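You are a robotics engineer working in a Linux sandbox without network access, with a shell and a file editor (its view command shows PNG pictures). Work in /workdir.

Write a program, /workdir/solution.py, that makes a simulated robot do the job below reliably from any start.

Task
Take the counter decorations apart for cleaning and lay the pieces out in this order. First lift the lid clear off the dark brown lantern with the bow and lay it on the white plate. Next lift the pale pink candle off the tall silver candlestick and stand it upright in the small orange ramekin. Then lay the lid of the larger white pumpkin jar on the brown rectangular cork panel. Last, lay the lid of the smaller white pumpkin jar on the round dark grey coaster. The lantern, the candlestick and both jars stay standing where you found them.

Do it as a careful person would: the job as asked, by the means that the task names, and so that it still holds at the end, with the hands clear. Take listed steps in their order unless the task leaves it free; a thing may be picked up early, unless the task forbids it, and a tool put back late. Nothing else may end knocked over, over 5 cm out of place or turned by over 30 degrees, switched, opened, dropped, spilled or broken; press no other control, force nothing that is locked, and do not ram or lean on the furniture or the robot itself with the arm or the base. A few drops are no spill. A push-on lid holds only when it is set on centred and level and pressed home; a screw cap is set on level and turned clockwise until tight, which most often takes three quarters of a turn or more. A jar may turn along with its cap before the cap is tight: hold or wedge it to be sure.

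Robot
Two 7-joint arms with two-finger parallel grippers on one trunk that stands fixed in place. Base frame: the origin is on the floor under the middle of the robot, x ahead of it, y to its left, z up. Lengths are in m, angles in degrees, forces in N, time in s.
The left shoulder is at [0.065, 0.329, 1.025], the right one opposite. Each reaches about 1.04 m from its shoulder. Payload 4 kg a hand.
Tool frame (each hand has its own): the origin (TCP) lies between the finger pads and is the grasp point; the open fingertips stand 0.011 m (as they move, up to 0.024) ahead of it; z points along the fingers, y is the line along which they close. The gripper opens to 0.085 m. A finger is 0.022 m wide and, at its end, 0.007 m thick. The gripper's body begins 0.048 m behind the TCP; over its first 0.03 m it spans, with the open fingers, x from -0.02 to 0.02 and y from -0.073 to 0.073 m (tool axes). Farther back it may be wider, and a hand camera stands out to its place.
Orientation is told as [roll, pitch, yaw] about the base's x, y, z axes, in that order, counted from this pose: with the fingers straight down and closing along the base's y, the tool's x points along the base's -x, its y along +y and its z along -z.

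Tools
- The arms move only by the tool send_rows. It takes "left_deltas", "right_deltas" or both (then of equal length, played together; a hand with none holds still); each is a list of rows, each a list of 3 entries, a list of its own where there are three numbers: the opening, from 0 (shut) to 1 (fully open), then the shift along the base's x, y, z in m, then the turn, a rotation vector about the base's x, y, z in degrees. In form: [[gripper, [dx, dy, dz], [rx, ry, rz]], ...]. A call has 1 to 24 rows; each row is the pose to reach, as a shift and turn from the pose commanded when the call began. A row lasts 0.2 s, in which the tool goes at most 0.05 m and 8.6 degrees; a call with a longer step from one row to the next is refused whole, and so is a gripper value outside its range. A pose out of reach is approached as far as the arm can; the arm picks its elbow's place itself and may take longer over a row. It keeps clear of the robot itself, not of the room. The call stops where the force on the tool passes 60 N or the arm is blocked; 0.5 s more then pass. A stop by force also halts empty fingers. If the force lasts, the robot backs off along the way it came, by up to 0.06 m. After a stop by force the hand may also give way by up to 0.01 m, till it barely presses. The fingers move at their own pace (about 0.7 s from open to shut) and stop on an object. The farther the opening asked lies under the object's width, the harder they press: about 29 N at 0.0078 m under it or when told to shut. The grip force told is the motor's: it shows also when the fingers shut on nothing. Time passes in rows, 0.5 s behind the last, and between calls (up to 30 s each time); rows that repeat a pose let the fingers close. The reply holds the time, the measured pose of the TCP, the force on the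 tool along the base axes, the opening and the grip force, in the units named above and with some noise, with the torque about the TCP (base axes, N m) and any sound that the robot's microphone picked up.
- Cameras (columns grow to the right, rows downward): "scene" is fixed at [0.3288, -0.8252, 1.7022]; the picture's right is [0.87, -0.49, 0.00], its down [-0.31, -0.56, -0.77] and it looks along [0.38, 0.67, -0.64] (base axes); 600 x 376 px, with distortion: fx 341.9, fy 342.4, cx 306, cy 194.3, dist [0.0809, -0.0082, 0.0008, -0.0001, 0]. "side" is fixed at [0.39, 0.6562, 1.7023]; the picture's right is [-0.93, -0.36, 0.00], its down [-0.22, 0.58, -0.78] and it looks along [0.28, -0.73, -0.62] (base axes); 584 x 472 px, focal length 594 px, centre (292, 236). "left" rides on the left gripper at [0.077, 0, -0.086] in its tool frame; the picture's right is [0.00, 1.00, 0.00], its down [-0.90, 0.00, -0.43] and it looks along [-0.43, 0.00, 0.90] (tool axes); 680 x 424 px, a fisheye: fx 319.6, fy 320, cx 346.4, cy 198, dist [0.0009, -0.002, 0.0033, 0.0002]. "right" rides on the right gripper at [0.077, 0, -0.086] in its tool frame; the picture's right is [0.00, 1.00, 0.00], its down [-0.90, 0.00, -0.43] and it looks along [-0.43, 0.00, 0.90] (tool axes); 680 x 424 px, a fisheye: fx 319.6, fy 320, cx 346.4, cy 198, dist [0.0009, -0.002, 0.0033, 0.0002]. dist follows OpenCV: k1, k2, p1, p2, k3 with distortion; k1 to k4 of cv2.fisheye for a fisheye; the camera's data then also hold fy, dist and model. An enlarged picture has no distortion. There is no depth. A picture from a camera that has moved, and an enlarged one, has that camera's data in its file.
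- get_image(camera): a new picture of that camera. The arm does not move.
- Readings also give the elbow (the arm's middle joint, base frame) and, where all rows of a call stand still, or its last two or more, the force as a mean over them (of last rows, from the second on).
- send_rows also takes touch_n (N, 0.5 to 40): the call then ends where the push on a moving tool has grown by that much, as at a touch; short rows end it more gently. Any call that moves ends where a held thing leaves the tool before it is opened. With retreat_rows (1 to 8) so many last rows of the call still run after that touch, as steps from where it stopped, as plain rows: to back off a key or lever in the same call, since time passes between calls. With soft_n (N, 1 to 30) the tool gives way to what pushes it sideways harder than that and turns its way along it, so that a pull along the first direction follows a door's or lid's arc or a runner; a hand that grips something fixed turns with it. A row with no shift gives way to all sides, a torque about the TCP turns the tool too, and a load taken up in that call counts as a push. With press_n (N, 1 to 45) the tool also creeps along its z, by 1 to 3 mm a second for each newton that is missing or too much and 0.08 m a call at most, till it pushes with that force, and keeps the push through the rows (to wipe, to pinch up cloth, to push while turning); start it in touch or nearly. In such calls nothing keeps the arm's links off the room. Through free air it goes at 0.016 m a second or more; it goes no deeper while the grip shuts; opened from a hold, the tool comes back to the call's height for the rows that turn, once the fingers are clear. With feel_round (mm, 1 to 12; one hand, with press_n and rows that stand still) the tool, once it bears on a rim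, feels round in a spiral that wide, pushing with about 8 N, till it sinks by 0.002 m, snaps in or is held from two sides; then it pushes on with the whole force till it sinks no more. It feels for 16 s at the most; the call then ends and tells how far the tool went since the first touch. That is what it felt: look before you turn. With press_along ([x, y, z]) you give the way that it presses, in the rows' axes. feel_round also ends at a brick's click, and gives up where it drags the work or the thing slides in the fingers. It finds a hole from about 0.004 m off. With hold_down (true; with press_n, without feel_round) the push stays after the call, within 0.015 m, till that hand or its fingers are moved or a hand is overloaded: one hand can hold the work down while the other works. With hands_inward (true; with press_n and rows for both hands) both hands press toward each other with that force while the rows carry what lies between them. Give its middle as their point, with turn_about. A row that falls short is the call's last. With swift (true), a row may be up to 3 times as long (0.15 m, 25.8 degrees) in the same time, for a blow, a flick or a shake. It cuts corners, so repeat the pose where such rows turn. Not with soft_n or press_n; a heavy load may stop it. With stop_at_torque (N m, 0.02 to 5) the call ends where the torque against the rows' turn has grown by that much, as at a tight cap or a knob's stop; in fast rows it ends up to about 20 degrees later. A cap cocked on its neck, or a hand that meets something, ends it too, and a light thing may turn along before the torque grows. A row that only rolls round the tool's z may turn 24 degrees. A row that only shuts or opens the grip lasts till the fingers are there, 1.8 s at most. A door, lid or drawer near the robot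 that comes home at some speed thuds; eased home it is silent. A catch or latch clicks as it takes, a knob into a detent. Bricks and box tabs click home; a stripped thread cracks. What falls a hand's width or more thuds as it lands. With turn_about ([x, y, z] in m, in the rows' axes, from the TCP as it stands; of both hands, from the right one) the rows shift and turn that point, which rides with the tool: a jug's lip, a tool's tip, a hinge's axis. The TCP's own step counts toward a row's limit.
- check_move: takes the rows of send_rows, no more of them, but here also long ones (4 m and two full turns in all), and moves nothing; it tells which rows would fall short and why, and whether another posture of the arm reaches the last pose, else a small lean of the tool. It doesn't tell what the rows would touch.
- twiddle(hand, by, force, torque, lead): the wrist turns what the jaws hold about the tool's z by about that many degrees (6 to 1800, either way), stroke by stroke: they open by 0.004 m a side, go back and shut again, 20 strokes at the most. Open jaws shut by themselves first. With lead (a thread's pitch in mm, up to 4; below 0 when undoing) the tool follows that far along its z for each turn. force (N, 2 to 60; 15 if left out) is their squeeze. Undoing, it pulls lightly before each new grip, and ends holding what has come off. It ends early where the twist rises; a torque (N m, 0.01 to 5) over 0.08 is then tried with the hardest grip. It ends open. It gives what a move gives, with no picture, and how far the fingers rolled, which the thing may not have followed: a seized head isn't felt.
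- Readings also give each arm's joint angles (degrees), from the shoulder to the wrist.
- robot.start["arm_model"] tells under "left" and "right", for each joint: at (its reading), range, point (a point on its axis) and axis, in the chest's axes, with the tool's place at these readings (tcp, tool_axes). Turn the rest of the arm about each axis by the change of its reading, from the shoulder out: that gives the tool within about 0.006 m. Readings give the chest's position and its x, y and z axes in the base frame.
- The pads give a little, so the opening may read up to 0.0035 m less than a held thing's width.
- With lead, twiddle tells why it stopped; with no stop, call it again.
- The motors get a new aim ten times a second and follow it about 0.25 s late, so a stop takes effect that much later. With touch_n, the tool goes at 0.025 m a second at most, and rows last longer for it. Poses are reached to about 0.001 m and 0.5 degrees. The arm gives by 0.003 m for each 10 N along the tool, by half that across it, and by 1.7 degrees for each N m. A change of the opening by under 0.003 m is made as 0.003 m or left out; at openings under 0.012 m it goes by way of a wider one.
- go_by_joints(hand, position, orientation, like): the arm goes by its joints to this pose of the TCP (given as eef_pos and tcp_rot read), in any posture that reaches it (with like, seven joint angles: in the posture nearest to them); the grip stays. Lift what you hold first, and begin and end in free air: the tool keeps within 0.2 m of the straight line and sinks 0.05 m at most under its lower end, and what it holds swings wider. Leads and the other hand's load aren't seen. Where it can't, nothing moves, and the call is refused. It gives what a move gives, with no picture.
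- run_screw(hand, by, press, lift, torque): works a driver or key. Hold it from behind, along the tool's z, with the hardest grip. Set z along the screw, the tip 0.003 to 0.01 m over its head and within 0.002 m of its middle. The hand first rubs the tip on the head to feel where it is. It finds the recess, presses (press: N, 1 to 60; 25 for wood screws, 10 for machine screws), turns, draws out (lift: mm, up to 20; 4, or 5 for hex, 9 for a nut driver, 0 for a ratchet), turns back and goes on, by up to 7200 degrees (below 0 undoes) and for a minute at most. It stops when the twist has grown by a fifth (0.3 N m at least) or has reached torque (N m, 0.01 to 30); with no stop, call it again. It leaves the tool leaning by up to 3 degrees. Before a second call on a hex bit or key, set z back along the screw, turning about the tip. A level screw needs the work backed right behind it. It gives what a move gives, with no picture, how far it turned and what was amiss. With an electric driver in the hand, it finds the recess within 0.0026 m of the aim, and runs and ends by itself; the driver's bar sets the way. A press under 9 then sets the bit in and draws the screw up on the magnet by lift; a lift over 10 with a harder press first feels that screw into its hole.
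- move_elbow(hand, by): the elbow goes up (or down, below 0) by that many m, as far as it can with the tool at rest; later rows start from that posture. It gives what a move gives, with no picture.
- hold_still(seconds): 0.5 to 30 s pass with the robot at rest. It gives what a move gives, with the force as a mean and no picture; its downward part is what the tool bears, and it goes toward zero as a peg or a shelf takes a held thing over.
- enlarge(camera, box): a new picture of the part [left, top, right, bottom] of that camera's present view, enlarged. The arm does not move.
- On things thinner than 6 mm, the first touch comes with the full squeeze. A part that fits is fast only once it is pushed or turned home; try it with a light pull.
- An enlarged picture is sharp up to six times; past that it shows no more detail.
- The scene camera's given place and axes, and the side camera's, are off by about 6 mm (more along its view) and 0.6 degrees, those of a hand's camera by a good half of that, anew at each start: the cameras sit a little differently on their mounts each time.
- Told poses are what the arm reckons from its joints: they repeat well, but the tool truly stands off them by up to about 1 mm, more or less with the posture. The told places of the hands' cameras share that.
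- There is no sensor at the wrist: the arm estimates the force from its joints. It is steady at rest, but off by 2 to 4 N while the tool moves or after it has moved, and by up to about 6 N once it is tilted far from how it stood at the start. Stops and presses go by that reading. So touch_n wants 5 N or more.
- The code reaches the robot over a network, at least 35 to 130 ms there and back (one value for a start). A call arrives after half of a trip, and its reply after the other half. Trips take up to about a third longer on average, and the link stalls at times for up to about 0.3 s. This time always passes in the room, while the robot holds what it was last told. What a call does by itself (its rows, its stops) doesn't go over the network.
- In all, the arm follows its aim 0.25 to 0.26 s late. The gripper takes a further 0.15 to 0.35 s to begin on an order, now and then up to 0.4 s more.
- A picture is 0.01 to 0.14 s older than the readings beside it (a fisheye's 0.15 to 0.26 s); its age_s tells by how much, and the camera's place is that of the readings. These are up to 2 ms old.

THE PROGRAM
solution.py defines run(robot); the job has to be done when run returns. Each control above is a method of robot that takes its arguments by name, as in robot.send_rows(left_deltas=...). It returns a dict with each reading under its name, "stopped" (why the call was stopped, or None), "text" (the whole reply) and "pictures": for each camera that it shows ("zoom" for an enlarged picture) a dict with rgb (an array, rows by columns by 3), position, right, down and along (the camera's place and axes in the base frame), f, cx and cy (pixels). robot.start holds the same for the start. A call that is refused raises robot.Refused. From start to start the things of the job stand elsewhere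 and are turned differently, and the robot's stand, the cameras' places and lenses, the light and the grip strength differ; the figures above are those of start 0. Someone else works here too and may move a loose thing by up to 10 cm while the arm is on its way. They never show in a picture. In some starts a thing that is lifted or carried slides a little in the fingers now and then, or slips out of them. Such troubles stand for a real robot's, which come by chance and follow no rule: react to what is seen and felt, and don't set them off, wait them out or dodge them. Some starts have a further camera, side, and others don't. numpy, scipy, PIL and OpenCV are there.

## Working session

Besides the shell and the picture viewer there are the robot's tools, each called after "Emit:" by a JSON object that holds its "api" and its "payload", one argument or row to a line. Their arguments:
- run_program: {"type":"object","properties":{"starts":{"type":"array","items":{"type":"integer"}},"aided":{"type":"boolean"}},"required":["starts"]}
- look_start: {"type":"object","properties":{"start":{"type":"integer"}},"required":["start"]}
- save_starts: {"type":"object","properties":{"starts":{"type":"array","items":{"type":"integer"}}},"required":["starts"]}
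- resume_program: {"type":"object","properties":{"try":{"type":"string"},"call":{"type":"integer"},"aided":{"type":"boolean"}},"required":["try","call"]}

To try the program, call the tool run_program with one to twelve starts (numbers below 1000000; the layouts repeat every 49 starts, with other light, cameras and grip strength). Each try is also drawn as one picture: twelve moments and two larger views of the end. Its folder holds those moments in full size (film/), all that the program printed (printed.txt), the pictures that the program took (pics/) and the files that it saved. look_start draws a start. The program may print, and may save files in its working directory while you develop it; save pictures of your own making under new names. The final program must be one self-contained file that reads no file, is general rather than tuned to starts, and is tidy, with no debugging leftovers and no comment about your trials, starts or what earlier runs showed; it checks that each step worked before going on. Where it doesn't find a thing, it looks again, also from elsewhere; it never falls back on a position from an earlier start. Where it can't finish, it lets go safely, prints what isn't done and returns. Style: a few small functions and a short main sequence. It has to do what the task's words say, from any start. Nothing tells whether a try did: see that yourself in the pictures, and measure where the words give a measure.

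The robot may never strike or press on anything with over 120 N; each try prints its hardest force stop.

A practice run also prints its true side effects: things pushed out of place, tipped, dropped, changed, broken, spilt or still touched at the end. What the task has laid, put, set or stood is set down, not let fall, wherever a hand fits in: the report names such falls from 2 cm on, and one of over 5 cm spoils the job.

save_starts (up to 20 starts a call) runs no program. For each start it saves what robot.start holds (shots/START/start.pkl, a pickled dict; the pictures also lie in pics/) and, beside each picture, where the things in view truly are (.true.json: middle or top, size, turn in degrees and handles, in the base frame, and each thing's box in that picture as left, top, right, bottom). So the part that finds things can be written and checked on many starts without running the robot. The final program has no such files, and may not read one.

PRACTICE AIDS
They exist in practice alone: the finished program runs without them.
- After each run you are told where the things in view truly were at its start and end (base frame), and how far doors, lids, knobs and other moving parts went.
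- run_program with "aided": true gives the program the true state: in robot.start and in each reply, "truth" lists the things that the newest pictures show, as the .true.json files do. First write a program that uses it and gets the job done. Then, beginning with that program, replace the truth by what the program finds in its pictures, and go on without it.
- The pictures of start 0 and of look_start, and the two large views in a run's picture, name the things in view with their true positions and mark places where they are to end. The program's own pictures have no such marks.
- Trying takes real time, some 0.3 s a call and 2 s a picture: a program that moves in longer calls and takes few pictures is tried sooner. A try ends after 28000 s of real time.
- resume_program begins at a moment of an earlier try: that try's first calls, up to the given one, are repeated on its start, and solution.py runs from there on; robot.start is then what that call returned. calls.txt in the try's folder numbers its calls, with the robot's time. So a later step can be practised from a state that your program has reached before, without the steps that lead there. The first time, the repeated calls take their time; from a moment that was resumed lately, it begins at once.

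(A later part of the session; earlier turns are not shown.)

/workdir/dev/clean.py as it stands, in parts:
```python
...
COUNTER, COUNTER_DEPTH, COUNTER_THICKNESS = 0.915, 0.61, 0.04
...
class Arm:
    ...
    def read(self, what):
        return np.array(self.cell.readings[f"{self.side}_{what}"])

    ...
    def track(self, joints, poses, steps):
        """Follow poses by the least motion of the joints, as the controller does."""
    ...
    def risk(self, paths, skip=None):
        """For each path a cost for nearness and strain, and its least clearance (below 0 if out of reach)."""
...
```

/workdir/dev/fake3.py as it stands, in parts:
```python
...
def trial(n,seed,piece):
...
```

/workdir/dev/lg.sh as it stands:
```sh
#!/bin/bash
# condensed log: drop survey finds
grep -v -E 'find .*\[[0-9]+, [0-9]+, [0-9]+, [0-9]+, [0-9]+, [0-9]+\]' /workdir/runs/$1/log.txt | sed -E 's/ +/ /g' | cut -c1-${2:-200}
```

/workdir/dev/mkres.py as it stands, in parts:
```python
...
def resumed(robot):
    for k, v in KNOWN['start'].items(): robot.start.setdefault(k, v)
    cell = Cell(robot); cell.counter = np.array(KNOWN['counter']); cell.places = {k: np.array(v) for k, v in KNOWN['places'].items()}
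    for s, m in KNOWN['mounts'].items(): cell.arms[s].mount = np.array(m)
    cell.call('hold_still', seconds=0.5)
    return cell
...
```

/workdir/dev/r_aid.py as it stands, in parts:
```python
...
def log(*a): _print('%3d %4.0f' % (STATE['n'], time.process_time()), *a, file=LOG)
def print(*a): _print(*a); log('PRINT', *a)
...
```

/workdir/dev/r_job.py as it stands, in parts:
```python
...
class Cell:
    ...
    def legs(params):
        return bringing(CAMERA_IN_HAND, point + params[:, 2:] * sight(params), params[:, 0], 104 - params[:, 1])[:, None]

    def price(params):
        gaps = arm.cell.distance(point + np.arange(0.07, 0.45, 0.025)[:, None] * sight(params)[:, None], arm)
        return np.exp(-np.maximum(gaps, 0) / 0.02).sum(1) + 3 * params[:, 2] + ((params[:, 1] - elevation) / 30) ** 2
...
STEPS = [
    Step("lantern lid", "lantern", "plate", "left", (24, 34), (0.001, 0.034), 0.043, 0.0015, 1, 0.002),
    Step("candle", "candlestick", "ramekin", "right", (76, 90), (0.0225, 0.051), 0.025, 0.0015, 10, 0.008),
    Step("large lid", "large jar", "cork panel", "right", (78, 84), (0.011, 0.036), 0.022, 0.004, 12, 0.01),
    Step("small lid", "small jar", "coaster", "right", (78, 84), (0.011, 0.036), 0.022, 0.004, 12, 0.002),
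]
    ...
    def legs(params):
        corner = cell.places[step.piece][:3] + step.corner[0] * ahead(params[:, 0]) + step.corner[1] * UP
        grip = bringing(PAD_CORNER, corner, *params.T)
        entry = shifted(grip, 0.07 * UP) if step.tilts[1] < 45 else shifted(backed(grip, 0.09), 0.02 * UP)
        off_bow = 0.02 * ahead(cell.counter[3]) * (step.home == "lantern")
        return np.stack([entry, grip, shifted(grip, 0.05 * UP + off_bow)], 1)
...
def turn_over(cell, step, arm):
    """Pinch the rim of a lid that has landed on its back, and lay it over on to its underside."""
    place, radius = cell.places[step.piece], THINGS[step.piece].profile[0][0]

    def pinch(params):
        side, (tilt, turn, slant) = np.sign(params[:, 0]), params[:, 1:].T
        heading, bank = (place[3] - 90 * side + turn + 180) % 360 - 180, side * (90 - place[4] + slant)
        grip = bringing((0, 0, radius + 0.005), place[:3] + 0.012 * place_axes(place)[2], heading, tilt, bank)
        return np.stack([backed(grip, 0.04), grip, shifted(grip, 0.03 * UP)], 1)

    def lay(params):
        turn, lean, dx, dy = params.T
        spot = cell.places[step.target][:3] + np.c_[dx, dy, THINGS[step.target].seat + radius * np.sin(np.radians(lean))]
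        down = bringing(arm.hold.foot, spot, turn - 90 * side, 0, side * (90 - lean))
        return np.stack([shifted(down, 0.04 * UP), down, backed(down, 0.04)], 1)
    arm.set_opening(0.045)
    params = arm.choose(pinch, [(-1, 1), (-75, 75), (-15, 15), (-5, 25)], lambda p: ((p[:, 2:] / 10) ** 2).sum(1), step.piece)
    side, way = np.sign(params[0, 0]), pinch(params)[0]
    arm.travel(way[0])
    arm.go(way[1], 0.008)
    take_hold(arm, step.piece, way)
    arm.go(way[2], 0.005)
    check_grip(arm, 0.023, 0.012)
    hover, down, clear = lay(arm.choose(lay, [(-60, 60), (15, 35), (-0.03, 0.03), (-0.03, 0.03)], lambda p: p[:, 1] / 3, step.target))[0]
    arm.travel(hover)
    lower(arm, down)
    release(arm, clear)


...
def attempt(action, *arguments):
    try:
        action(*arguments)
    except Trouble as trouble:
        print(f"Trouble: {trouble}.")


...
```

```bash
cd /workdir/dev && sed -i 's/side, (tilt, turn, slant) = np.sign(params\[:, 0\]), params\[:, 1:\].T/side, (tilt, turn, slant) = np.copysign(1, params[:, 0]), params[:, 1:].T/; s/side, way = np.sign(params\[0, 0\]), pinch/side, way = np.copysign(1, params[0, 0]), pinch/' r_job.py && ./mk.sh r_aid.py; (python3 fake3.py 0 6 > f3a.txt 2>&1; python3 fake3.py 20 30 >> f3a.txt 2>&1 ) &  (python3 fake3.py 10 14 > f3b.txt 2>&1; python3 fake3.py 30 40 >> f3b.txt 2>&1) ; wait; cat f3a.txt f3b.txt | cut -c1-220
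```

```text
0 large lid [  0.68  -0.29   0.98  14.75 125.23] there is no room for the right hand |   [ 0.84 43.629 15. 17.692] gap 0.042
1 small lid [  0.69  -0.39   0.97  51.9  138.28] ok |   [ 0.775 29.448 1.867 8.217] gap 0.019 |   [12.545 20.734 0.009 0.017] gap 0.007
2 small lid [  0.74  -0.37   0.97 293.12 126.29] there is no room for the right hand | 
3 large lid [  0.61  -0.22   0.98 172.46 127.24] ok |   [ 0.539 -18.344 0.068 -0.146] gap 0.063 |   [-40.478 15. -0.028 -0.012] gap 0.019
4 small lid [  0.58  -0.41   0.97 351.45 126.13] there is no room for the right hand |   [ 0.122 24.667 10.652 21.802] gap 0.039
5 small lid [  0.7   -0.38   0.97 323.16 136.82] there is no room for the right hand |   [ -0.24 26.961 -12.295 21.377] gap 0.022
0 small lid [  0.58  -0.42   0.97  43.82 132.32] ok |   [ 0.215 19.636 1.98 7.28 ] gap 0.021 |   [41.591 15. -0.03 0.019] gap 0.007
1 large lid [  0.65  -0.18   0.97 255.53 126.25] ok |   [-0.47 7.465 0.107 -0.169] gap 0.051 |   [-47.171 15.849 -0.017 -0.03 ] gap 0.019
2 small lid [  0.66  -0.4    0.97  31.88 134.14] ok |   [ 0.386 43.575 5.19 5.99 ] gap 0.035 |   [12.113 20.584 0.001 0.029] gap 0.007
3 small lid [  0.61  -0.34   0.97  46.31 126.59] ok |   [ 0.782 22.384 1.854 6.637] gap 0.018 |   [40.988 15.496 -0.03 -0.03 ] gap 0.008
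4 large lid [  0.7   -0.24   0.98 206.91 132.09] ok |   [ 0.512 11.087 -0.022 0.089] gap 0.059 |   [55.328 15. -0.029 -0.019] gap 0.018
5 small lid [  0.76  -0.46   0.97  77.98 130.15] ok |   [ 0.981 32.187 0.018 0.609] gap 0.041 |   [-35.913 19.269 -0.028 -0.004] gap 0.014
6 small lid [  0.67  -0.39   0.97 199.56 127.46] ok |   [ 0.041 -11.664 -0.024 0.055] gap 0.056 |   [22.742 19.822 0.002 0.03 ] gap 0.015
7 large lid [  0.75  -0.12   0.98  43.63 129.53] ok |   [ 0.846 58.504 15. 11.968] gap 0.022 |   [57.519 17.895 -0.023 -0.008] gap 0.004
8 small lid [  0.57  -0.34   0.97 275.66 125.45] ok |   [ 0.575 -35.851 -0.07 -0.1 ] gap 0.056 |   [41.773 15. -0.03 -0.003] gap 0.015
9 small lid [  0.63  -0.38   0.97 186.92 128.71] ok |   [ 0.037 -40.099 -0.279 0.193] gap 0.050 |   [35.808 15.498 -0.03 0.03 ] gap 0.014
10 small lid [  0.63  -0.42   0.97 298.24 127.09] there is no room for the right hand | 
11 small lid [  0.67  -0.35   0.97 216.54 125.4 ] ok |   [ 0.34 -9.879 0.073 -0.035] gap 0.052 |   [ 6.157 24.583 0.018 0.03 ] gap 0.014
12 large lid [  0.59  -0.16   0.98  68.16 127.51] ok |   [ 0.851 38.553 3.913 4.429] gap 0.040 |   [55.845 15. -0.03 -0.029] gap 0.016
13 small lid [  0.82  -0.51   0.97 291.97 128.66] there is no room for the right hand | 
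10 large lid [  0.67  -0.2    0.98  33.22 133.3 ] there is no room for the right hand |   [ 1. 38.868 15. 18.178] gap 0.031
11 small lid [  0.65  -0.4    0.97 242.18 131.62] ok |   [ 0.621 -40.038 -0.865 1.28 ] gap 0.038 |   [17.288 20.202 -0.03 -0. ] gap 0.013
12 small lid [  0.67  -0.36   0.97 135.77 129.52] ok |   [ 0.706 20.888 0.467 0.77 ] gap 0.034 |   [30.156 17.112 -0.03 -0.011] gap 0.014
13 large lid [  0.7   -0.24   0.98 326.92 128.56] ok |   [ 0.27 -38.048 -3.867 6.909] gap 0.023 |   [52.514 15.226 0.013 0.004] gap 0.014
14 small lid [  0.71  -0.49   0.97  87.39 134.11] ok |   [ 1. 15.973 -0.159 -0.649] gap 0.034 |   [-19.937 19.364 0.029 0.014] gap 0.015
15 small lid [  0.54  -0.34   0.97 336.6  138.26] ok |   [ 0.209 -72.761 -14.321 6.524] gap 0.019 |   [37.41 18.885 -0.03 -0.022] gap 0.003
16 large lid [  0.58  -0.27   0.98 321.78 130.65] ok |   [-0.818 31.953 -1.049 2.72 ] gap 0.040 |   [44.161 15.016 0.025 -0.02 ] gap 0.018
17 small lid [  0.63  -0.37   0.97  24.84 134.84] ok |   [ 0.476 35.753 8.796 13.012] gap 0.023 |   [42.37 21.481 -0.03 -0.03 ] gap 0.001
18 small lid [  0.61  -0.38   0.97 335.73 125.55] there is no room for the right hand |   [-0.784 14.46 -6.253 21.767] gap 0.022
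19 large lid [  0.64  -0.25   0.98  48.91 129.29] ok |   [ 0.519 32.352 5.775 9.914] gap 0.035 |   [47.789 15.719 -0.029 -0.024] gap 0.010
```

```bash
cd /workdir/dev && cat > fake4.py <<'E'
import fake3, fake2, numpy as np, sys
np.set_printoptions(suppress=True,precision=3,linewidth=200)
old=fake3.make
def make(n):
    g,r=old(n); A=g['Arm']; ch=A.choose
    def choose(arm,legs,ranges,price,skip=None):
        try: return ch(arm,legs,ranges,price,skip)
        except g['Trouble']:
            best=g['minimise'](lambda p:arm.risk(g['polyline'](legs(p)),skip)[0]+price(p),*zip(*ranges))[None]
            path=g['polyline'](legs(best)); print('   best',best,'from',arm.pose,arm.read('joint angles').round(),'to',path[0,0],arm.risk(path,skip))
            j=np.radians(arm.read('joint angles'))[None]
            for p in g['arc'](arm.pose,path[:,:1],np.zeros((2,6)),6).transpose(1,0,2)[1:]:
                j,_,m=arm.track(j,p,2); print('     ',np.degrees(j[0]).round(),m)
            raise
    A.choose=choose; return g,r
fake3.make=make
for s in (0,4,38,10): fake3.trial(s%20,s,'small lid' if s%3 else 'large lid')
E
python3 fake4.py | cut -c1-260
```

```text
   best [[56.1581 24.9267 -0.0274  0.0134]] from [  0.6799  -0.2379   1.0541 -60.2495  43.629  -17.5391] [ 26.  54.  -9.  38.  52. 103. -80.] to [  0.6009  -0.3164   1.0359 -33.8419   0.      65.0733] (array([8.2434]), array([-0.0012]))
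      [ 18.  39. -15.  61.  46.  83. -91.] [0.0009]
      [  6.  28. -21.  79.  40.  62. -92.] [0.0007]
      [-13.  20. -29.  93.  27.  39. -80.] [0.002]
      [-45.  22. -52. 102.   1.  25. -47.] [0.0134]
      [-64.  39. -70. 105.  -7.  24. -25.] [0.0046]
      [-72.  60. -80. 102.  -5.  32. -12.] [0.0027]
0 large lid [  0.68  -0.29   0.98  14.75 125.23] there is no room for the right hand |   [ 0.84 43.629 15. 17.692] gap 0.042
   best [[27.5492 35.     -0.0299 -0.0122]] from [  0.5998  -0.3852   1.0506 -87.9     24.667  -14.3295] [  7.  45.   0.  46.  24. 105. -89.] to [  0.5298  -0.4313   1.0353 -62.4508   0.      55.    ] (array([14.0317]), array([-0.0063]))
      [  4.  32.  -2.  67.  22.  85. -91.] [0.0004]
      [ -3.  21.  -5.  83.  18.  65. -89.] [0.0002]
      [-13.  13.  -8.  97.   9.  47. -77.] [0.0008]
      [-29.   8. -14. 108. -16.  33. -46.] [0.0058]
      [-50.   9. -23. 116. -54.  32.  -0.] [0.0185]
      [-63.  16. -25. 120. -72.  46.  31.] [0.0088]
4 small lid [  0.58  -0.41   0.97 351.45 126.13] there is no room for the right hand |   [ 0.122 24.667 10.652 21.802] gap 0.039
   best [[60.     35.     -0.03   -0.0247]] from [ 0.6226 -0.4054  1.0474 59.4731 14.4598 13.786 ] [141. -59.  99.  44.  41. 107.  45.] to [  0.4721  -0.4473   1.0356 150.       0.     -55.    ] (array([12.2917]), array([-0.0054]))
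      [133. -55.  95.  61.  45.  98.  55.] [0.0001]
      [122. -52.  87.  78.  48.  87.  66.] [0.0002]
      [110. -55.  77.  92.  52.  77.  77.] [0.0003]
      [100. -63.  68. 101.  54.  72.  91.] [0.0007]
      [ 95. -76.  61. 104.  52.  72. 108.] [0.0006]
      [ 94. -88.  57. 101.  47.  78. 126.] [0.0004]
18 small lid [  0.61  -0.38   0.97 335.73 125.55] there is no room for the right hand |   [-0.784 14.46 -6.253 21.767] gap 0.022
   best [[-0.1724  3.332   8.282  25.    ]] from [ 0.3  -0.33  1.3   0.   60.    0.  ] [ 33. -46.  -3. 110.  32.  66. -35.] to [ 0.6472 -0.4531  1.0584 36.5221  3.332  12.0899] (array([18.9404]), array([-0.0024]))
      [ 46. -42.  16. 109.  30.  64. -25.] [0.0003]
      [ 61. -37.  38. 104.  27.  65. -12.] [0.0002]
      [ 81. -33.  64.  94.  23.  69.   2.] [0.0004]
      [106. -36.  89.  80.  24.  79.  12.] [0.0016]
      [128. -45. 104.  60.  31.  94.  20.] [0.0013]
      [150. -58. 114.  27.  43. 114.  36.] [0.004]
10 small lid [  0.63  -0.42   0.97 298.24 127.09] there is no room for the right hand | 
```

```bash
cd /workdir/dev && cat mkres.py; cat x_drop.py; sed -n '100,112p' ../runs/034_start30/calls.txt | cut -c1-120; for r in 029_start27 025_start53; do grep -n -E 'SOUND|travel right \[ *0.3 ' ../runs/$r/log.txt | tail -n +1 | sed -E 's/ +/ /g' | cut -c1-100 | awk '/SOUND/{f=1} f' | head -8; done
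```

```text
"""mkres.py RUN SHOT body.py: dev build that resumes with the knowledge saved beside a shot."""
import sys,pickle,base64,subprocess,numpy as np
run,n,body=sys.argv[1],int(sys.argv[2]),sys.argv[3:]
subprocess.run(['./mk.sh','r_aid.py'],check=True)
S=[pickle.load(open('/workdir/runs/%s/shot_%02d.pkl'%(run,k),'rb')) for k in range(1,n+1)]
st=pickle.load(open('/workdir/shots/0/start.pkl','rb'))
L=lambda a:np.asarray(a).tolist()
known=dict(mounts={s['cam']:L(s['mount']) for s in S},counter=L(S[-1]['counter']),places={k:L(v) for k,v in S[-1]['places'].items()},
  start={'arm_model':{s:{k:L(v) for k,v in m.items()} for s,m in st['arm_model'].items() if isinstance(m,dict)},'chest axes':L(st['chest axes']),'chest position':L(st['chest position'])})
open('/workdir/solution.py','a').write('\nKNOWN = %r\n'%known+'''
def resumed(robot):
    for k, v in KNOWN['start'].items(): robot.start.setdefault(k, v)
    cell = Cell(robot); cell.counter = np.array(KNOWN['counter']); cell.places = {k: np.array(v) for k, v in KNOWN['places'].items()}
    for s, m in KNOWN['mounts'].items(): cell.arms[s].mount = np.array(m)
    cell.call('hold_still', seconds=0.5)
    return cell
'''+''.join(open(f).read() for f in body))


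RAW = {}
@wrap(None, 'note_truth')
def _(old, reply):
    old(reply)
    for t in reply.get('truth', []):
        if t['name'] in NAMES: RAW[NAMES[t['name']]] = t
class Dropped(Trouble): pass
def drop_once(cell, step, rng):
    """Pick, start the carry and open the fingers somewhere on the way."""
    arm = cell.arms[step.side]; follow = Arm.follow
    def cut(a, path, stride, **o):
        if a.hold and (stride == 0.03 or (stride == 0.005 and at_lift)):
            if stride == 0.005: follow(a, np.array([path[0], path[0] + 0.7 * (path[1] - path[0])]), stride)
            else: follow(a, path[:max(2, int(len(path) * rng.uniform(0.15, 0.9)))], stride)
            a.set_opening(step.width + 0.012); cell.call('hold_still', seconds=2); a.set_opening(0)
            raise Dropped()
        return follow(a, path, stride, **o)
    at_lift = step.piece == 'candle' and rng.random() < 0.5
    Arm.follow = cut
    try:
        pick(cell, step, arm); put(cell, step, arm)
    except Dropped: log('DROP', step.piece, 'lift' if at_lift else 'carry', arm.pose.round(3))
    finally: Arm.follow = follow
def run(robot):
    cell = Cell(robot); rng = np.random.default_rng(int(abs(robot.start['pictures']['left']['rgb'].sum())))
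    withdraw(cell); take_stock(cell, STEPS)
    for step in STEPS:
        try:
            drop_once(cell, step, rng)
        except Trouble as t: log('TROUBLE', t)
        try:
            withdraw(cell); cell.places.pop(step.piece, None)
            cell.call('get_image', camera='scene')
            point = np.r_[cell.let_go[step.piece][:2], COUNTER + 0.03]
            arm = cell.arms['left' if point[1] > 0 else 'right']
            views = [look_at(arm, point, h, 55) for h in ((-70, -15), (15, 70))]
            rest(arm)
            log('FELL', step.piece, [v.n for v in views], point, TRUE[step.piece], RAW[step.piece])
            cell.find(step.piece, views, point, 0.2)
        except Trouble as t: log('TROUBLE', t)
    survey(cell); log('END', {n: TRUE[n] for n in PIECES})
100 252.6 s send_rows
101 254.2 s send_rows
102 256.8 s send_rows
103 259.7 s send_rows
104 260.6 s send_rows
105 261.5 s go_by_joints
106 263.2 s hold_still
107 268.8 s send_rows
108 271.1 s go_by_joints
109 272.3 s send_rows
110 273.9 s send_rows
111 275.0 s hold_still
112 275.1 s get_image
75:111 54 SOUND ['heard: thud', 'stopped in row 4 (right hand): the held thing left the tool; the co
80:114 56 travel right [ 0.3 -0.33 1.3 0. 60. ] gap 0.058
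100:144 73 travel right [ 0.3 -0.33 1.3 0. 60. ] gap 0.045
106:152 75 travel right [ 0.3 -0.33 1.3 0. 60. ] gap 0.045
112:160 77 travel right [ 0.3 -0.33 1.3 0. 60. ] gap 0.053
118:168 79 travel right [ 0.3 -0.33 1.3 0. 60. ] gap 0.064
124:176 82 travel right [ 0.3 -0.33 1.3 0. 60. ] gap 0.173
136:192 89 travel right [ 0.3 -0.33 1.3 0. 60. ] gap 0.041
55: 84 39 SOUND ['stopped in row 10 (right hand): the held thing left the tool; the commanded pose i
59: 87 41 travel right [ 0.3 -0.33 1.3 0. 60. ] gap 0.030
91:135 57 travel right [ 0.3 -0.33 1.3 0. 60. ] gap 0.166
99:145 61 SOUND ['heard: thud', 'stopped in row 4 (right hand): the held thing left the tool; the co
104:148 63 travel right [ 0.3 -0.33 1.3 0. 60. ] gap 0.062
123:178 72 travel right [ 0.3 -0.33 1.3 0. 60. ] gap 0.078
129:186 75 travel right [ 0.3 -0.33 1.3 0. 60. ] gap 0.085
135:194 78 travel right [ 0.3 -0.33 1.3 0. 60. ] gap 0.173
```

```bash
cd /workdir/dev && cat > x_last.py <<'E'

def run(robot):
    cell, steps = resumed(robot), list(STEPS[3:])
    cell.places = {k: np.r_[v, 0][:5] for k, v in cell.places.items()}; cell.counter = np.r_[cell.counter, 0][:5]
    cell.let_go['small lid'] = np.r_[0.70, -0.39, COUNTER]
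    for _ in range(3):
        if steps: attempt(work, cell, steps)
    attempt(withdraw, cell); log('END', steps)
E
python3 mkres.py 029_start27 25 x_last.py; sed -n '112,118p' ../runs/029_start27/calls.txt
```

```text
112 266.6 s send_rows
113 267.6 s go_by_joints
114 269.2 s hold_still
115 275.3 s send_rows
116 276.6 s go_by_joints
117 277.9 s send_rows
118 279.4 s send_rows
```

Emit:
{"api": "resume_program", "payload": {
  "try": "029_start27",
  "call": 116,
  "aided": true
}}

```text
start 27: the program ran to its end; ended at 927 s after 252 calls; force stops 0; side effects: pumpkin jar lid was dropped, not set down; picture: runs/035_start27/film.png
truly, at the start (base frame, m): lantern lid middle [0.62, 0.2, 1.154], turned -90.0 degrees; side plate middle [0.593, -0.013, 0.925], turned 13.0 degrees; mauve cone candle middle [0.62, 0.37, 1.265], turned -90.0 degrees; orange ramekin middle [0.814, 0.076, 0.938], turned -124.0 degrees; large pumpkin jar lid middle [0.88, -0.13, 1.131], turned -90.0 degrees; blistered cork panel middle [0.62, -0.21, 0.922], turned 0.0 degrees; small pumpkin jar lid middle [0.85, -0.345, 1.111], turned -90.0 degrees; slate coaster middle [0.622, -0.415, 0.918], turned 131.0 degrees; silver candlestick middle [0.62, 0.37, 1.065], turned -90.0 degrees; brown candle lantern middle [0.612, 0.2, 1.057], turned -90.0 degrees; sewing basket lid middle [0.629, -0.64, 1.094], turned to -0.0 degrees (shut 0.0, open 100.0); home catalogue middle [0.618, 0.643, 0.991], turned -96.0 degrees; home catalogue middle [0.619, 0.624, 0.952], turned -86.0 degrees; home catalogue middle [0.63, 0.633, 0.979], turned -90.0 degrees; home catalogue middle [0.632, 0.626, 0.967], turned -89.0 degrees; wicker sewing basket middle [0.63, -0.64,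 0.997], turned -90.0 degrees
truly, at the end (base frame, m): lantern lid middle [0.593, -0.013, 0.952], turned -91.0 degrees; side plate middle [0.593, -0.013, 0.925], turned 13.0 degrees; mauve cone candle middle [0.815, 0.077, 0.969], turned -119.0 degrees; orange ramekin middle [0.814, 0.076, 0.938], turned -124.0 degrees; large pumpkin jar lid middle [0.624, -0.209, 0.961], turned -105.0 degrees; blistered cork panel middle [0.62, -0.21, 0.922], turned 0.0 degrees; small pumpkin jar lid middle [0.618, -0.38, 0.946], turned -80.0 degrees; slate coaster middle [0.622, -0.416, 0.918], turned 131.0 degrees; silver candlestick middle [0.62, 0.37, 1.065], turned -90.0 degrees
truly, parts that move: sewing basket lid turns from 0 (shut) to 100 (open) degrees: -0 at the start, -0 to -0 on the way, -0 at the end; baking cabinet top drawer slides from 0 (shut) to 420 (open) mm: 0 at the start, 0 to 0 on the way, 0 at the end; china cupboard right door turns from 0 (shut) to 100 (open) degrees: 0 at the start, 0 to 0 on the way, 0 at the end; kitchen scale tare button slides from 0 (shut) to 2 (open) mm: -0 at the start, -0 to -0 on the way, -0 at the end; linen cabinet top drawer slides from 0 (shut) to 420 (open) mm: 0 at the start, 0 to 0 on the way, 0 at the end
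Trouble: the small lid does not sit well in the fingers.
Trouble: the small lid is not to be seen.
Trouble: the small lid is not to be seen.
```

```bash
cd /workdir/dev && ./lg.sh 035_start27 200 | grep -v travel | head -70
```

```text
 27 11 choose right None [-25.145 51.429 0.369] gap 0.030
 30 12 choose right None [15. 42.099 0.455] gap 0.028
 35 15 find small lid [7, 8] reach 0.22 NO q 0.22 err [ 421.1 -456.9 40. ]
 35 17 lie [ 1.0508 -0.6911 0.9569 180.4526 131.9793]
 35 17 find small lid [7, 8] reach 0.16 NO q 0.36 err [ 432.8 -311.1 81.9]
 35 17 choose right None [-15. 50.072 0.28 ] gap 0.074
 38 18 choose right None [15. 50.054 0.28 ] gap 0.074
 43 20 find small lid [9, 10] reach 0.22 NO q 0.14 err [185.3 181.1 225. ]
 43 23 lie [ 1.0012 -0.2684 0.9641 185.9007 133.6464]
 43 23 find small lid [9, 10] reach 0.16 NO q 0.35 err [383.2 111.6 89.1]
 43 23 choose right None [-26.627 55.437 0.28 ] gap 0.074
 46 24 choose right None [15. 62.875 0.316] gap 0.028
 51 26 find small lid [11, 12] reach 0.22 NO q 0.18 err [-13.6 19.4 40. ]
 51 29 lie [ 0.6053 -0.3561 0.969 290.7464 131.8119]
 51 29 find small lid [11, 12] reach 0.16 NO q 0.42 err [-12.7 23.9 94. ]
 51 29 choose right None [-15. 65.494 0.28 ] gap 0.031
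 54 30 choose right None [15. 53.664 0.28 ] gap 0.065
 59 31 find small lid [13, 14] reach 0.22 NO q 0.11 err [238.9 577.7 40. ]
 59 34 lie [ 0.6434 0.0999 0.9728 268.6922 126.4173]
 59 34 find small lid [13, 14] reach 0.16 NO q 0.27 err [ 25.4 479.9 97.8]
 59 35 choose right None [-16.863 53.146 0.28 ] gap 0.056
 62 35 choose right None [15. 51.372 0.28 ] gap 0.046
 67 39 find small lid [15, 16] reach 0.22 NO q 0.11 err [ 46.1 114.4 55. ]
 67 42 lie [ 0.9207 -0.2681 0.9604 274.5828 113.4856]
 67 42 find small lid [15, 16] reach 0.16 NO q 0.25 err [302.7 111.9 85.4]
 67 42 choose left None [-66.7 54.828 0.379] gap 0.025
 70 44 choose left None [15. 73.106 0.374] gap 0.035
 75 47 find small lid [17, 18] reach 0.22 NO q 0.11 err [269.5 513.9 40. ]
 75 49 lie [ 0.8171 0.2528 0.9532 179.8467 114.3014]
 75 49 find small lid [17, 18] reach 0.16 ok q 0.43 err [199.1 632.8 78.2]
 76 50 choose right small lid [ -0.612 -47.984 -6.761 4.257] gap 0.011
 81 51 HOLD small lid [ 0.4312 0.1152 -0.4259] tilt 127.0 w 0.0 0.0 tcp [ 0.7862 0.2094 1.0164 -96.8202 -47.7691 19.9718]
 81 51 PRINT Trouble: the small lid does not sit well in the fingers.
109 65 choose right None [-21.113 52.986 0.314] gap 0.026
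113 68 choose right None [15. 42.481 0.457] gap 0.032
118 71 find small lid [25, 26] reach 0.22 NO q 0.21 err [ 424.2 -456.2 40. ]
118 73 lie [ 1.0488 -0.6918 0.9592 180.7942 132.2657]
118 73 find small lid [25, 26] reach 0.16 NO q 0.36 err [ 430.8 -311.8 84.2]
118 74 choose right None [-15. 50.088 0.28 ] gap 0.074
121 74 choose right None [15. 50.072 0.28 ] gap 0.074
126 76 find small lid [27, 28] reach 0.22 NO q 0.14 err [173.3 193.7 225. ]
126 80 lie [ 0.8591 -0.2966 1.1397 181.153 136.4966]
126 80 find small lid [27, 28] reach 0.16 NO q 0.35 err [241.1 83.4 264.7]
126 80 choose left None [-70. 48.834 0.404] gap 0.024
129 82 choose left None [15. 70.398 0.379] gap 0.029
134 86 find small lid [29, 30] reach 0.22 NO q 0.10 err [254.3 600.6 40. ]
134 88 lie [ 0.9354 0.1265 0.9711 17.6247 118.3822]
134 88 find small lid [29, 30] reach 0.16 NO q 0.29 err [317.4 506.5 96.1]
134 88 choose right None [-15. 65.436 0.28 ] gap 0.031
137 89 choose right None [15. 52.7 0.28] gap 0.062
142 90 find small lid [31, 32] reach 0.22 NO q 0.12 err [217.7 613.1 40. ]
142 94 lie [ 0.6414 0.1 0.9718 267.7276 126.8433]
142 94 find small lid [31, 32] reach 0.16 NO q 0.27 err [ 23.4 480. 96.8]
142 94 choose right None [-16.311 53.302 0.28 ] gap 0.057
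145 94 choose right None [15. 49.88 0.28] gap 0.042
150 98 find small lid [33, 34] reach 0.22 NO q 0.11 err [172.6 146.4 40. ]
150 101 lie [ 0.9233 -0.2701 0.9722 273.3621 115.9932]
150 101 find small lid [33, 34] reach 0.16 NO q 0.27 err [305.3 109.9 97.2]
150 101 choose left None [-66.937 54.704 0.376] gap 0.025
153 103 choose left None [15. 73.192 0.375] gap 0.036
158 107 find small lid [35, 36] reach 0.22 NO q 0.11 err [273.9 517.7 40. ]
158 109 lie [ 0.8357 0.2576 0.9779 184.4787 143.3068]
158 109 find small lid [35, 36] reach 0.16 NO q 0.28 err [217.7 637.6 102.9]
158 109 choose right None [-39.766 52.743 0.28 ] gap 0.039
161 109 choose right None [31.65 74.663 0.341] gap 0.037
166 113 find small lid [37, 38] reach 0.22 NO q 0.11 err [ 268.4 -337.4 40. ]
166 116 lie [ 0.6243 -0.3462 0.958 290.0307 126.0406]
166 116 find small lid [37, 38] reach 0.16 NO q 0.33 err [ 6.3 33.8 83. ]
166 116 PRINT Trouble: the small lid is not to be seen.
192 127 choose right None [-28.604 50.147 0.396] gap 0.029
```

```bash
cd /workdir/dev && grep -n -E '0, 0, 0|COUNTER, 0|, 0\]|zeros\(\(x|0 \* shifts|profile' r_head.py r_see.py r_move.py r_job.py | cut -c1-210; grep -h FELL ../runs/02[67]*/log.txt | grep -E 'large lid|small lid' | sed -E 's/ +/ /g; s/\{.*//' | wc -l; for r in 026_start2 027_start12 027_start14; do grep -E 'FELL (large|small)' ../runs/$r/log.txt | sed -E 's/ +/ /g; s/\{.*//'; done
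```

```text
r_head.py:23:# A shape is a rectangle with the half sides core, swollen by a profile of (radius, height).
r_head.py:26:# rims: the profile's corners that show as edges. ribs: how many grooves run up its side.
r_head.py:27:Shape = namedtuple("Shape", "core profile colour least seat rims ribs", defaults=(None, 0, None, (), 0))
r_head.py:110:    return np.c_[x.ravel(), y.ravel(), np.zeros((x.size, 3))] + (*middle[:2], COUNTER, 0, 0)
r_head.py:138:    (r, z), height = np.array(shape.profile).T, (points - place[:3]) @ place_axes(place)[2:].T
r_see.py:10:    (_, low), (_, high) = shape.profile
r_see.py:23:    (r, z), axes = np.array(shape.profile).T, place_axes(places)
r_see.py:62:        self.colour = ((tone - white) @ [[1 / 3, 1, 0], [1 / 3, -1, 1], [1 / 3, 0, -1]]).astype(np.float32)
r_see.py:109:    spread = np.array([spacing, spacing, 0, 7 * bool(period), 0])
r_see.py:114:        places = np.vstack([places + (0, 0, 0, heading, 0) for heading in np.arange(-period / 2, period / 2, 7)])
r_see.py:134:            points, tangents, shown = box_outline(PAD, np.c_[(0, y, 0) - shifts, 0 * shifts[:, :2]], CAMERA_IN_HAND)
r_move.py:27:        radius, top = np.max(shape.profile, 0) + (np.hypot(*shape.core) + 0.12, place[2] + 0.12)
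r_move.py:83:            step = (lever @ np.linalg.solve(lever.transpose(0, 2, 1) @ lever + 2e-4 * np.eye(6), error[..., None]))[..., 0]
r_move.py:106:            slack = np.minimum(joints - self.limits[:, 0], self.limits[:, 1] - joints)
r_move.py:169:        self.send([(0, 0, 0)], [(0, 0, 0)])
r_job.py:4:REST = np.array([0.3, 0.33, 1.3, 0, 60, 0])
r_job.py:5:SURVEY = np.array([[0.33, 0.32, 1.45, -10, 54, 0], [0.3, 0.52, 1.3, -12, 62, 0], [0.32, 0.08, 1.28, -6, 64, 0]])
r_job.py:11:UPRIGHT = [(0, 0, 0, 0, 0)]
r_job.py:12:PROPPED_ON_STEM = [(0, 0, 0.052, heading, 132) for heading in range(0, 360, 30)]
r_job.py:47:            over = core_distance(places[:, :3], shape, place) <= np.max(shape.profile, 0)[0]
r_job.py:71:        shape, before, spread = THINGS[name], self.places[name], np.array([0.012, 0.012, 0, 12, 0])
r_job.py:117:        return UP * np.sin(rise) - ahead(params[:, 0]) * np.cos(rise)
r_job.py:120:        return bringing(CAMERA_IN_HAND, point + params[:, 2:] * sight(params), params[:, 0], 104 - params[:, 1])[:, None]
r_job.py:125:    arm.travel(legs(arm.choose(legs, [headings, (25, 75), (0.28, 0.5)], price))[0, 0])
r_job.py:184:    rim = shape.profile[0][0] * out + np.clip(1.5 * shape.core[0] * out, -shape.core[0], shape.core[0])
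r_job.py:186:    centres = (np.vstack([(0, 0, 0), rim]) + 0.012 * UP) @ place_axes(place) + foot
r_job.py:206:    arm.cell.places[hold.piece] = np.r_[arm.pose[:3] + arm.frame @ hold.foot, hold.place[3] + arm.pose[3] - hold.grip[3], 0]
r_job.py:214:        corner = cell.places[step.piece][:3] + step.corner[0] * ahead(params[:, 0]) + step.corner[1] * UP
r_job.py:220:    params = arm.choose(legs, [(-70, 70), step.tilts], lambda params: (params[:, 0] / 60) ** 2, step.piece)
r_job.py:221:    arm.travel(legs(params)[0, 0])
r_job.py:251:        return np.stack([shifted(down, max(0.036, target.profile[-1][1] + 0.02) * UP), down], 1)
r_job.py:254:    arm.travel(legs(params)[0, 0])
r_job.py:270:    place, radius = cell.places[step.piece], THINGS[step.piece].profile[0][0]
r_job.py:273:        side, (tilt, turn, slant) = np.copysign(1, params[:, 0]), params[:, 1:].T
r_job.py:285:    side, way = np.copysign(1, params[0, 0]), pinch(params)[0]
18
101 42 FELL large lid [14, 15] [ 0.7901 -0.1106 0.945 ] [ 0.652 -0.131 0.886 -46. 137. 0.957] 
126 47 FELL small lid [17, 18] [ 0.8196 -0.3181 0.945 ] [ 0.773 -0.351 0.866 -153. 125. 0.948] 
101 40 FELL large lid [14, 15] [ 0.7367 -0.1549 0.945 ] [ 0.582 -0.172 0.876 -5. 125. 0.956] 
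126 46 FELL small lid [17, 18] [ 0.7607 -0.3416 0.945 ] [ 0.85 -0.342 1.08 -89. 0. 1.111] 
101 37 FELL large lid [14, 15] [ 0.8006 -0.1713 0.945 ] [ 0.606 -0.271 0.874 94. 127. 0.954] 
126 44 FELL small lid [17, 18] [ 0.8166 -0.3549 0.945 ] [ 0.708 -0.43 0.873 7. 123. 0.949] 
```

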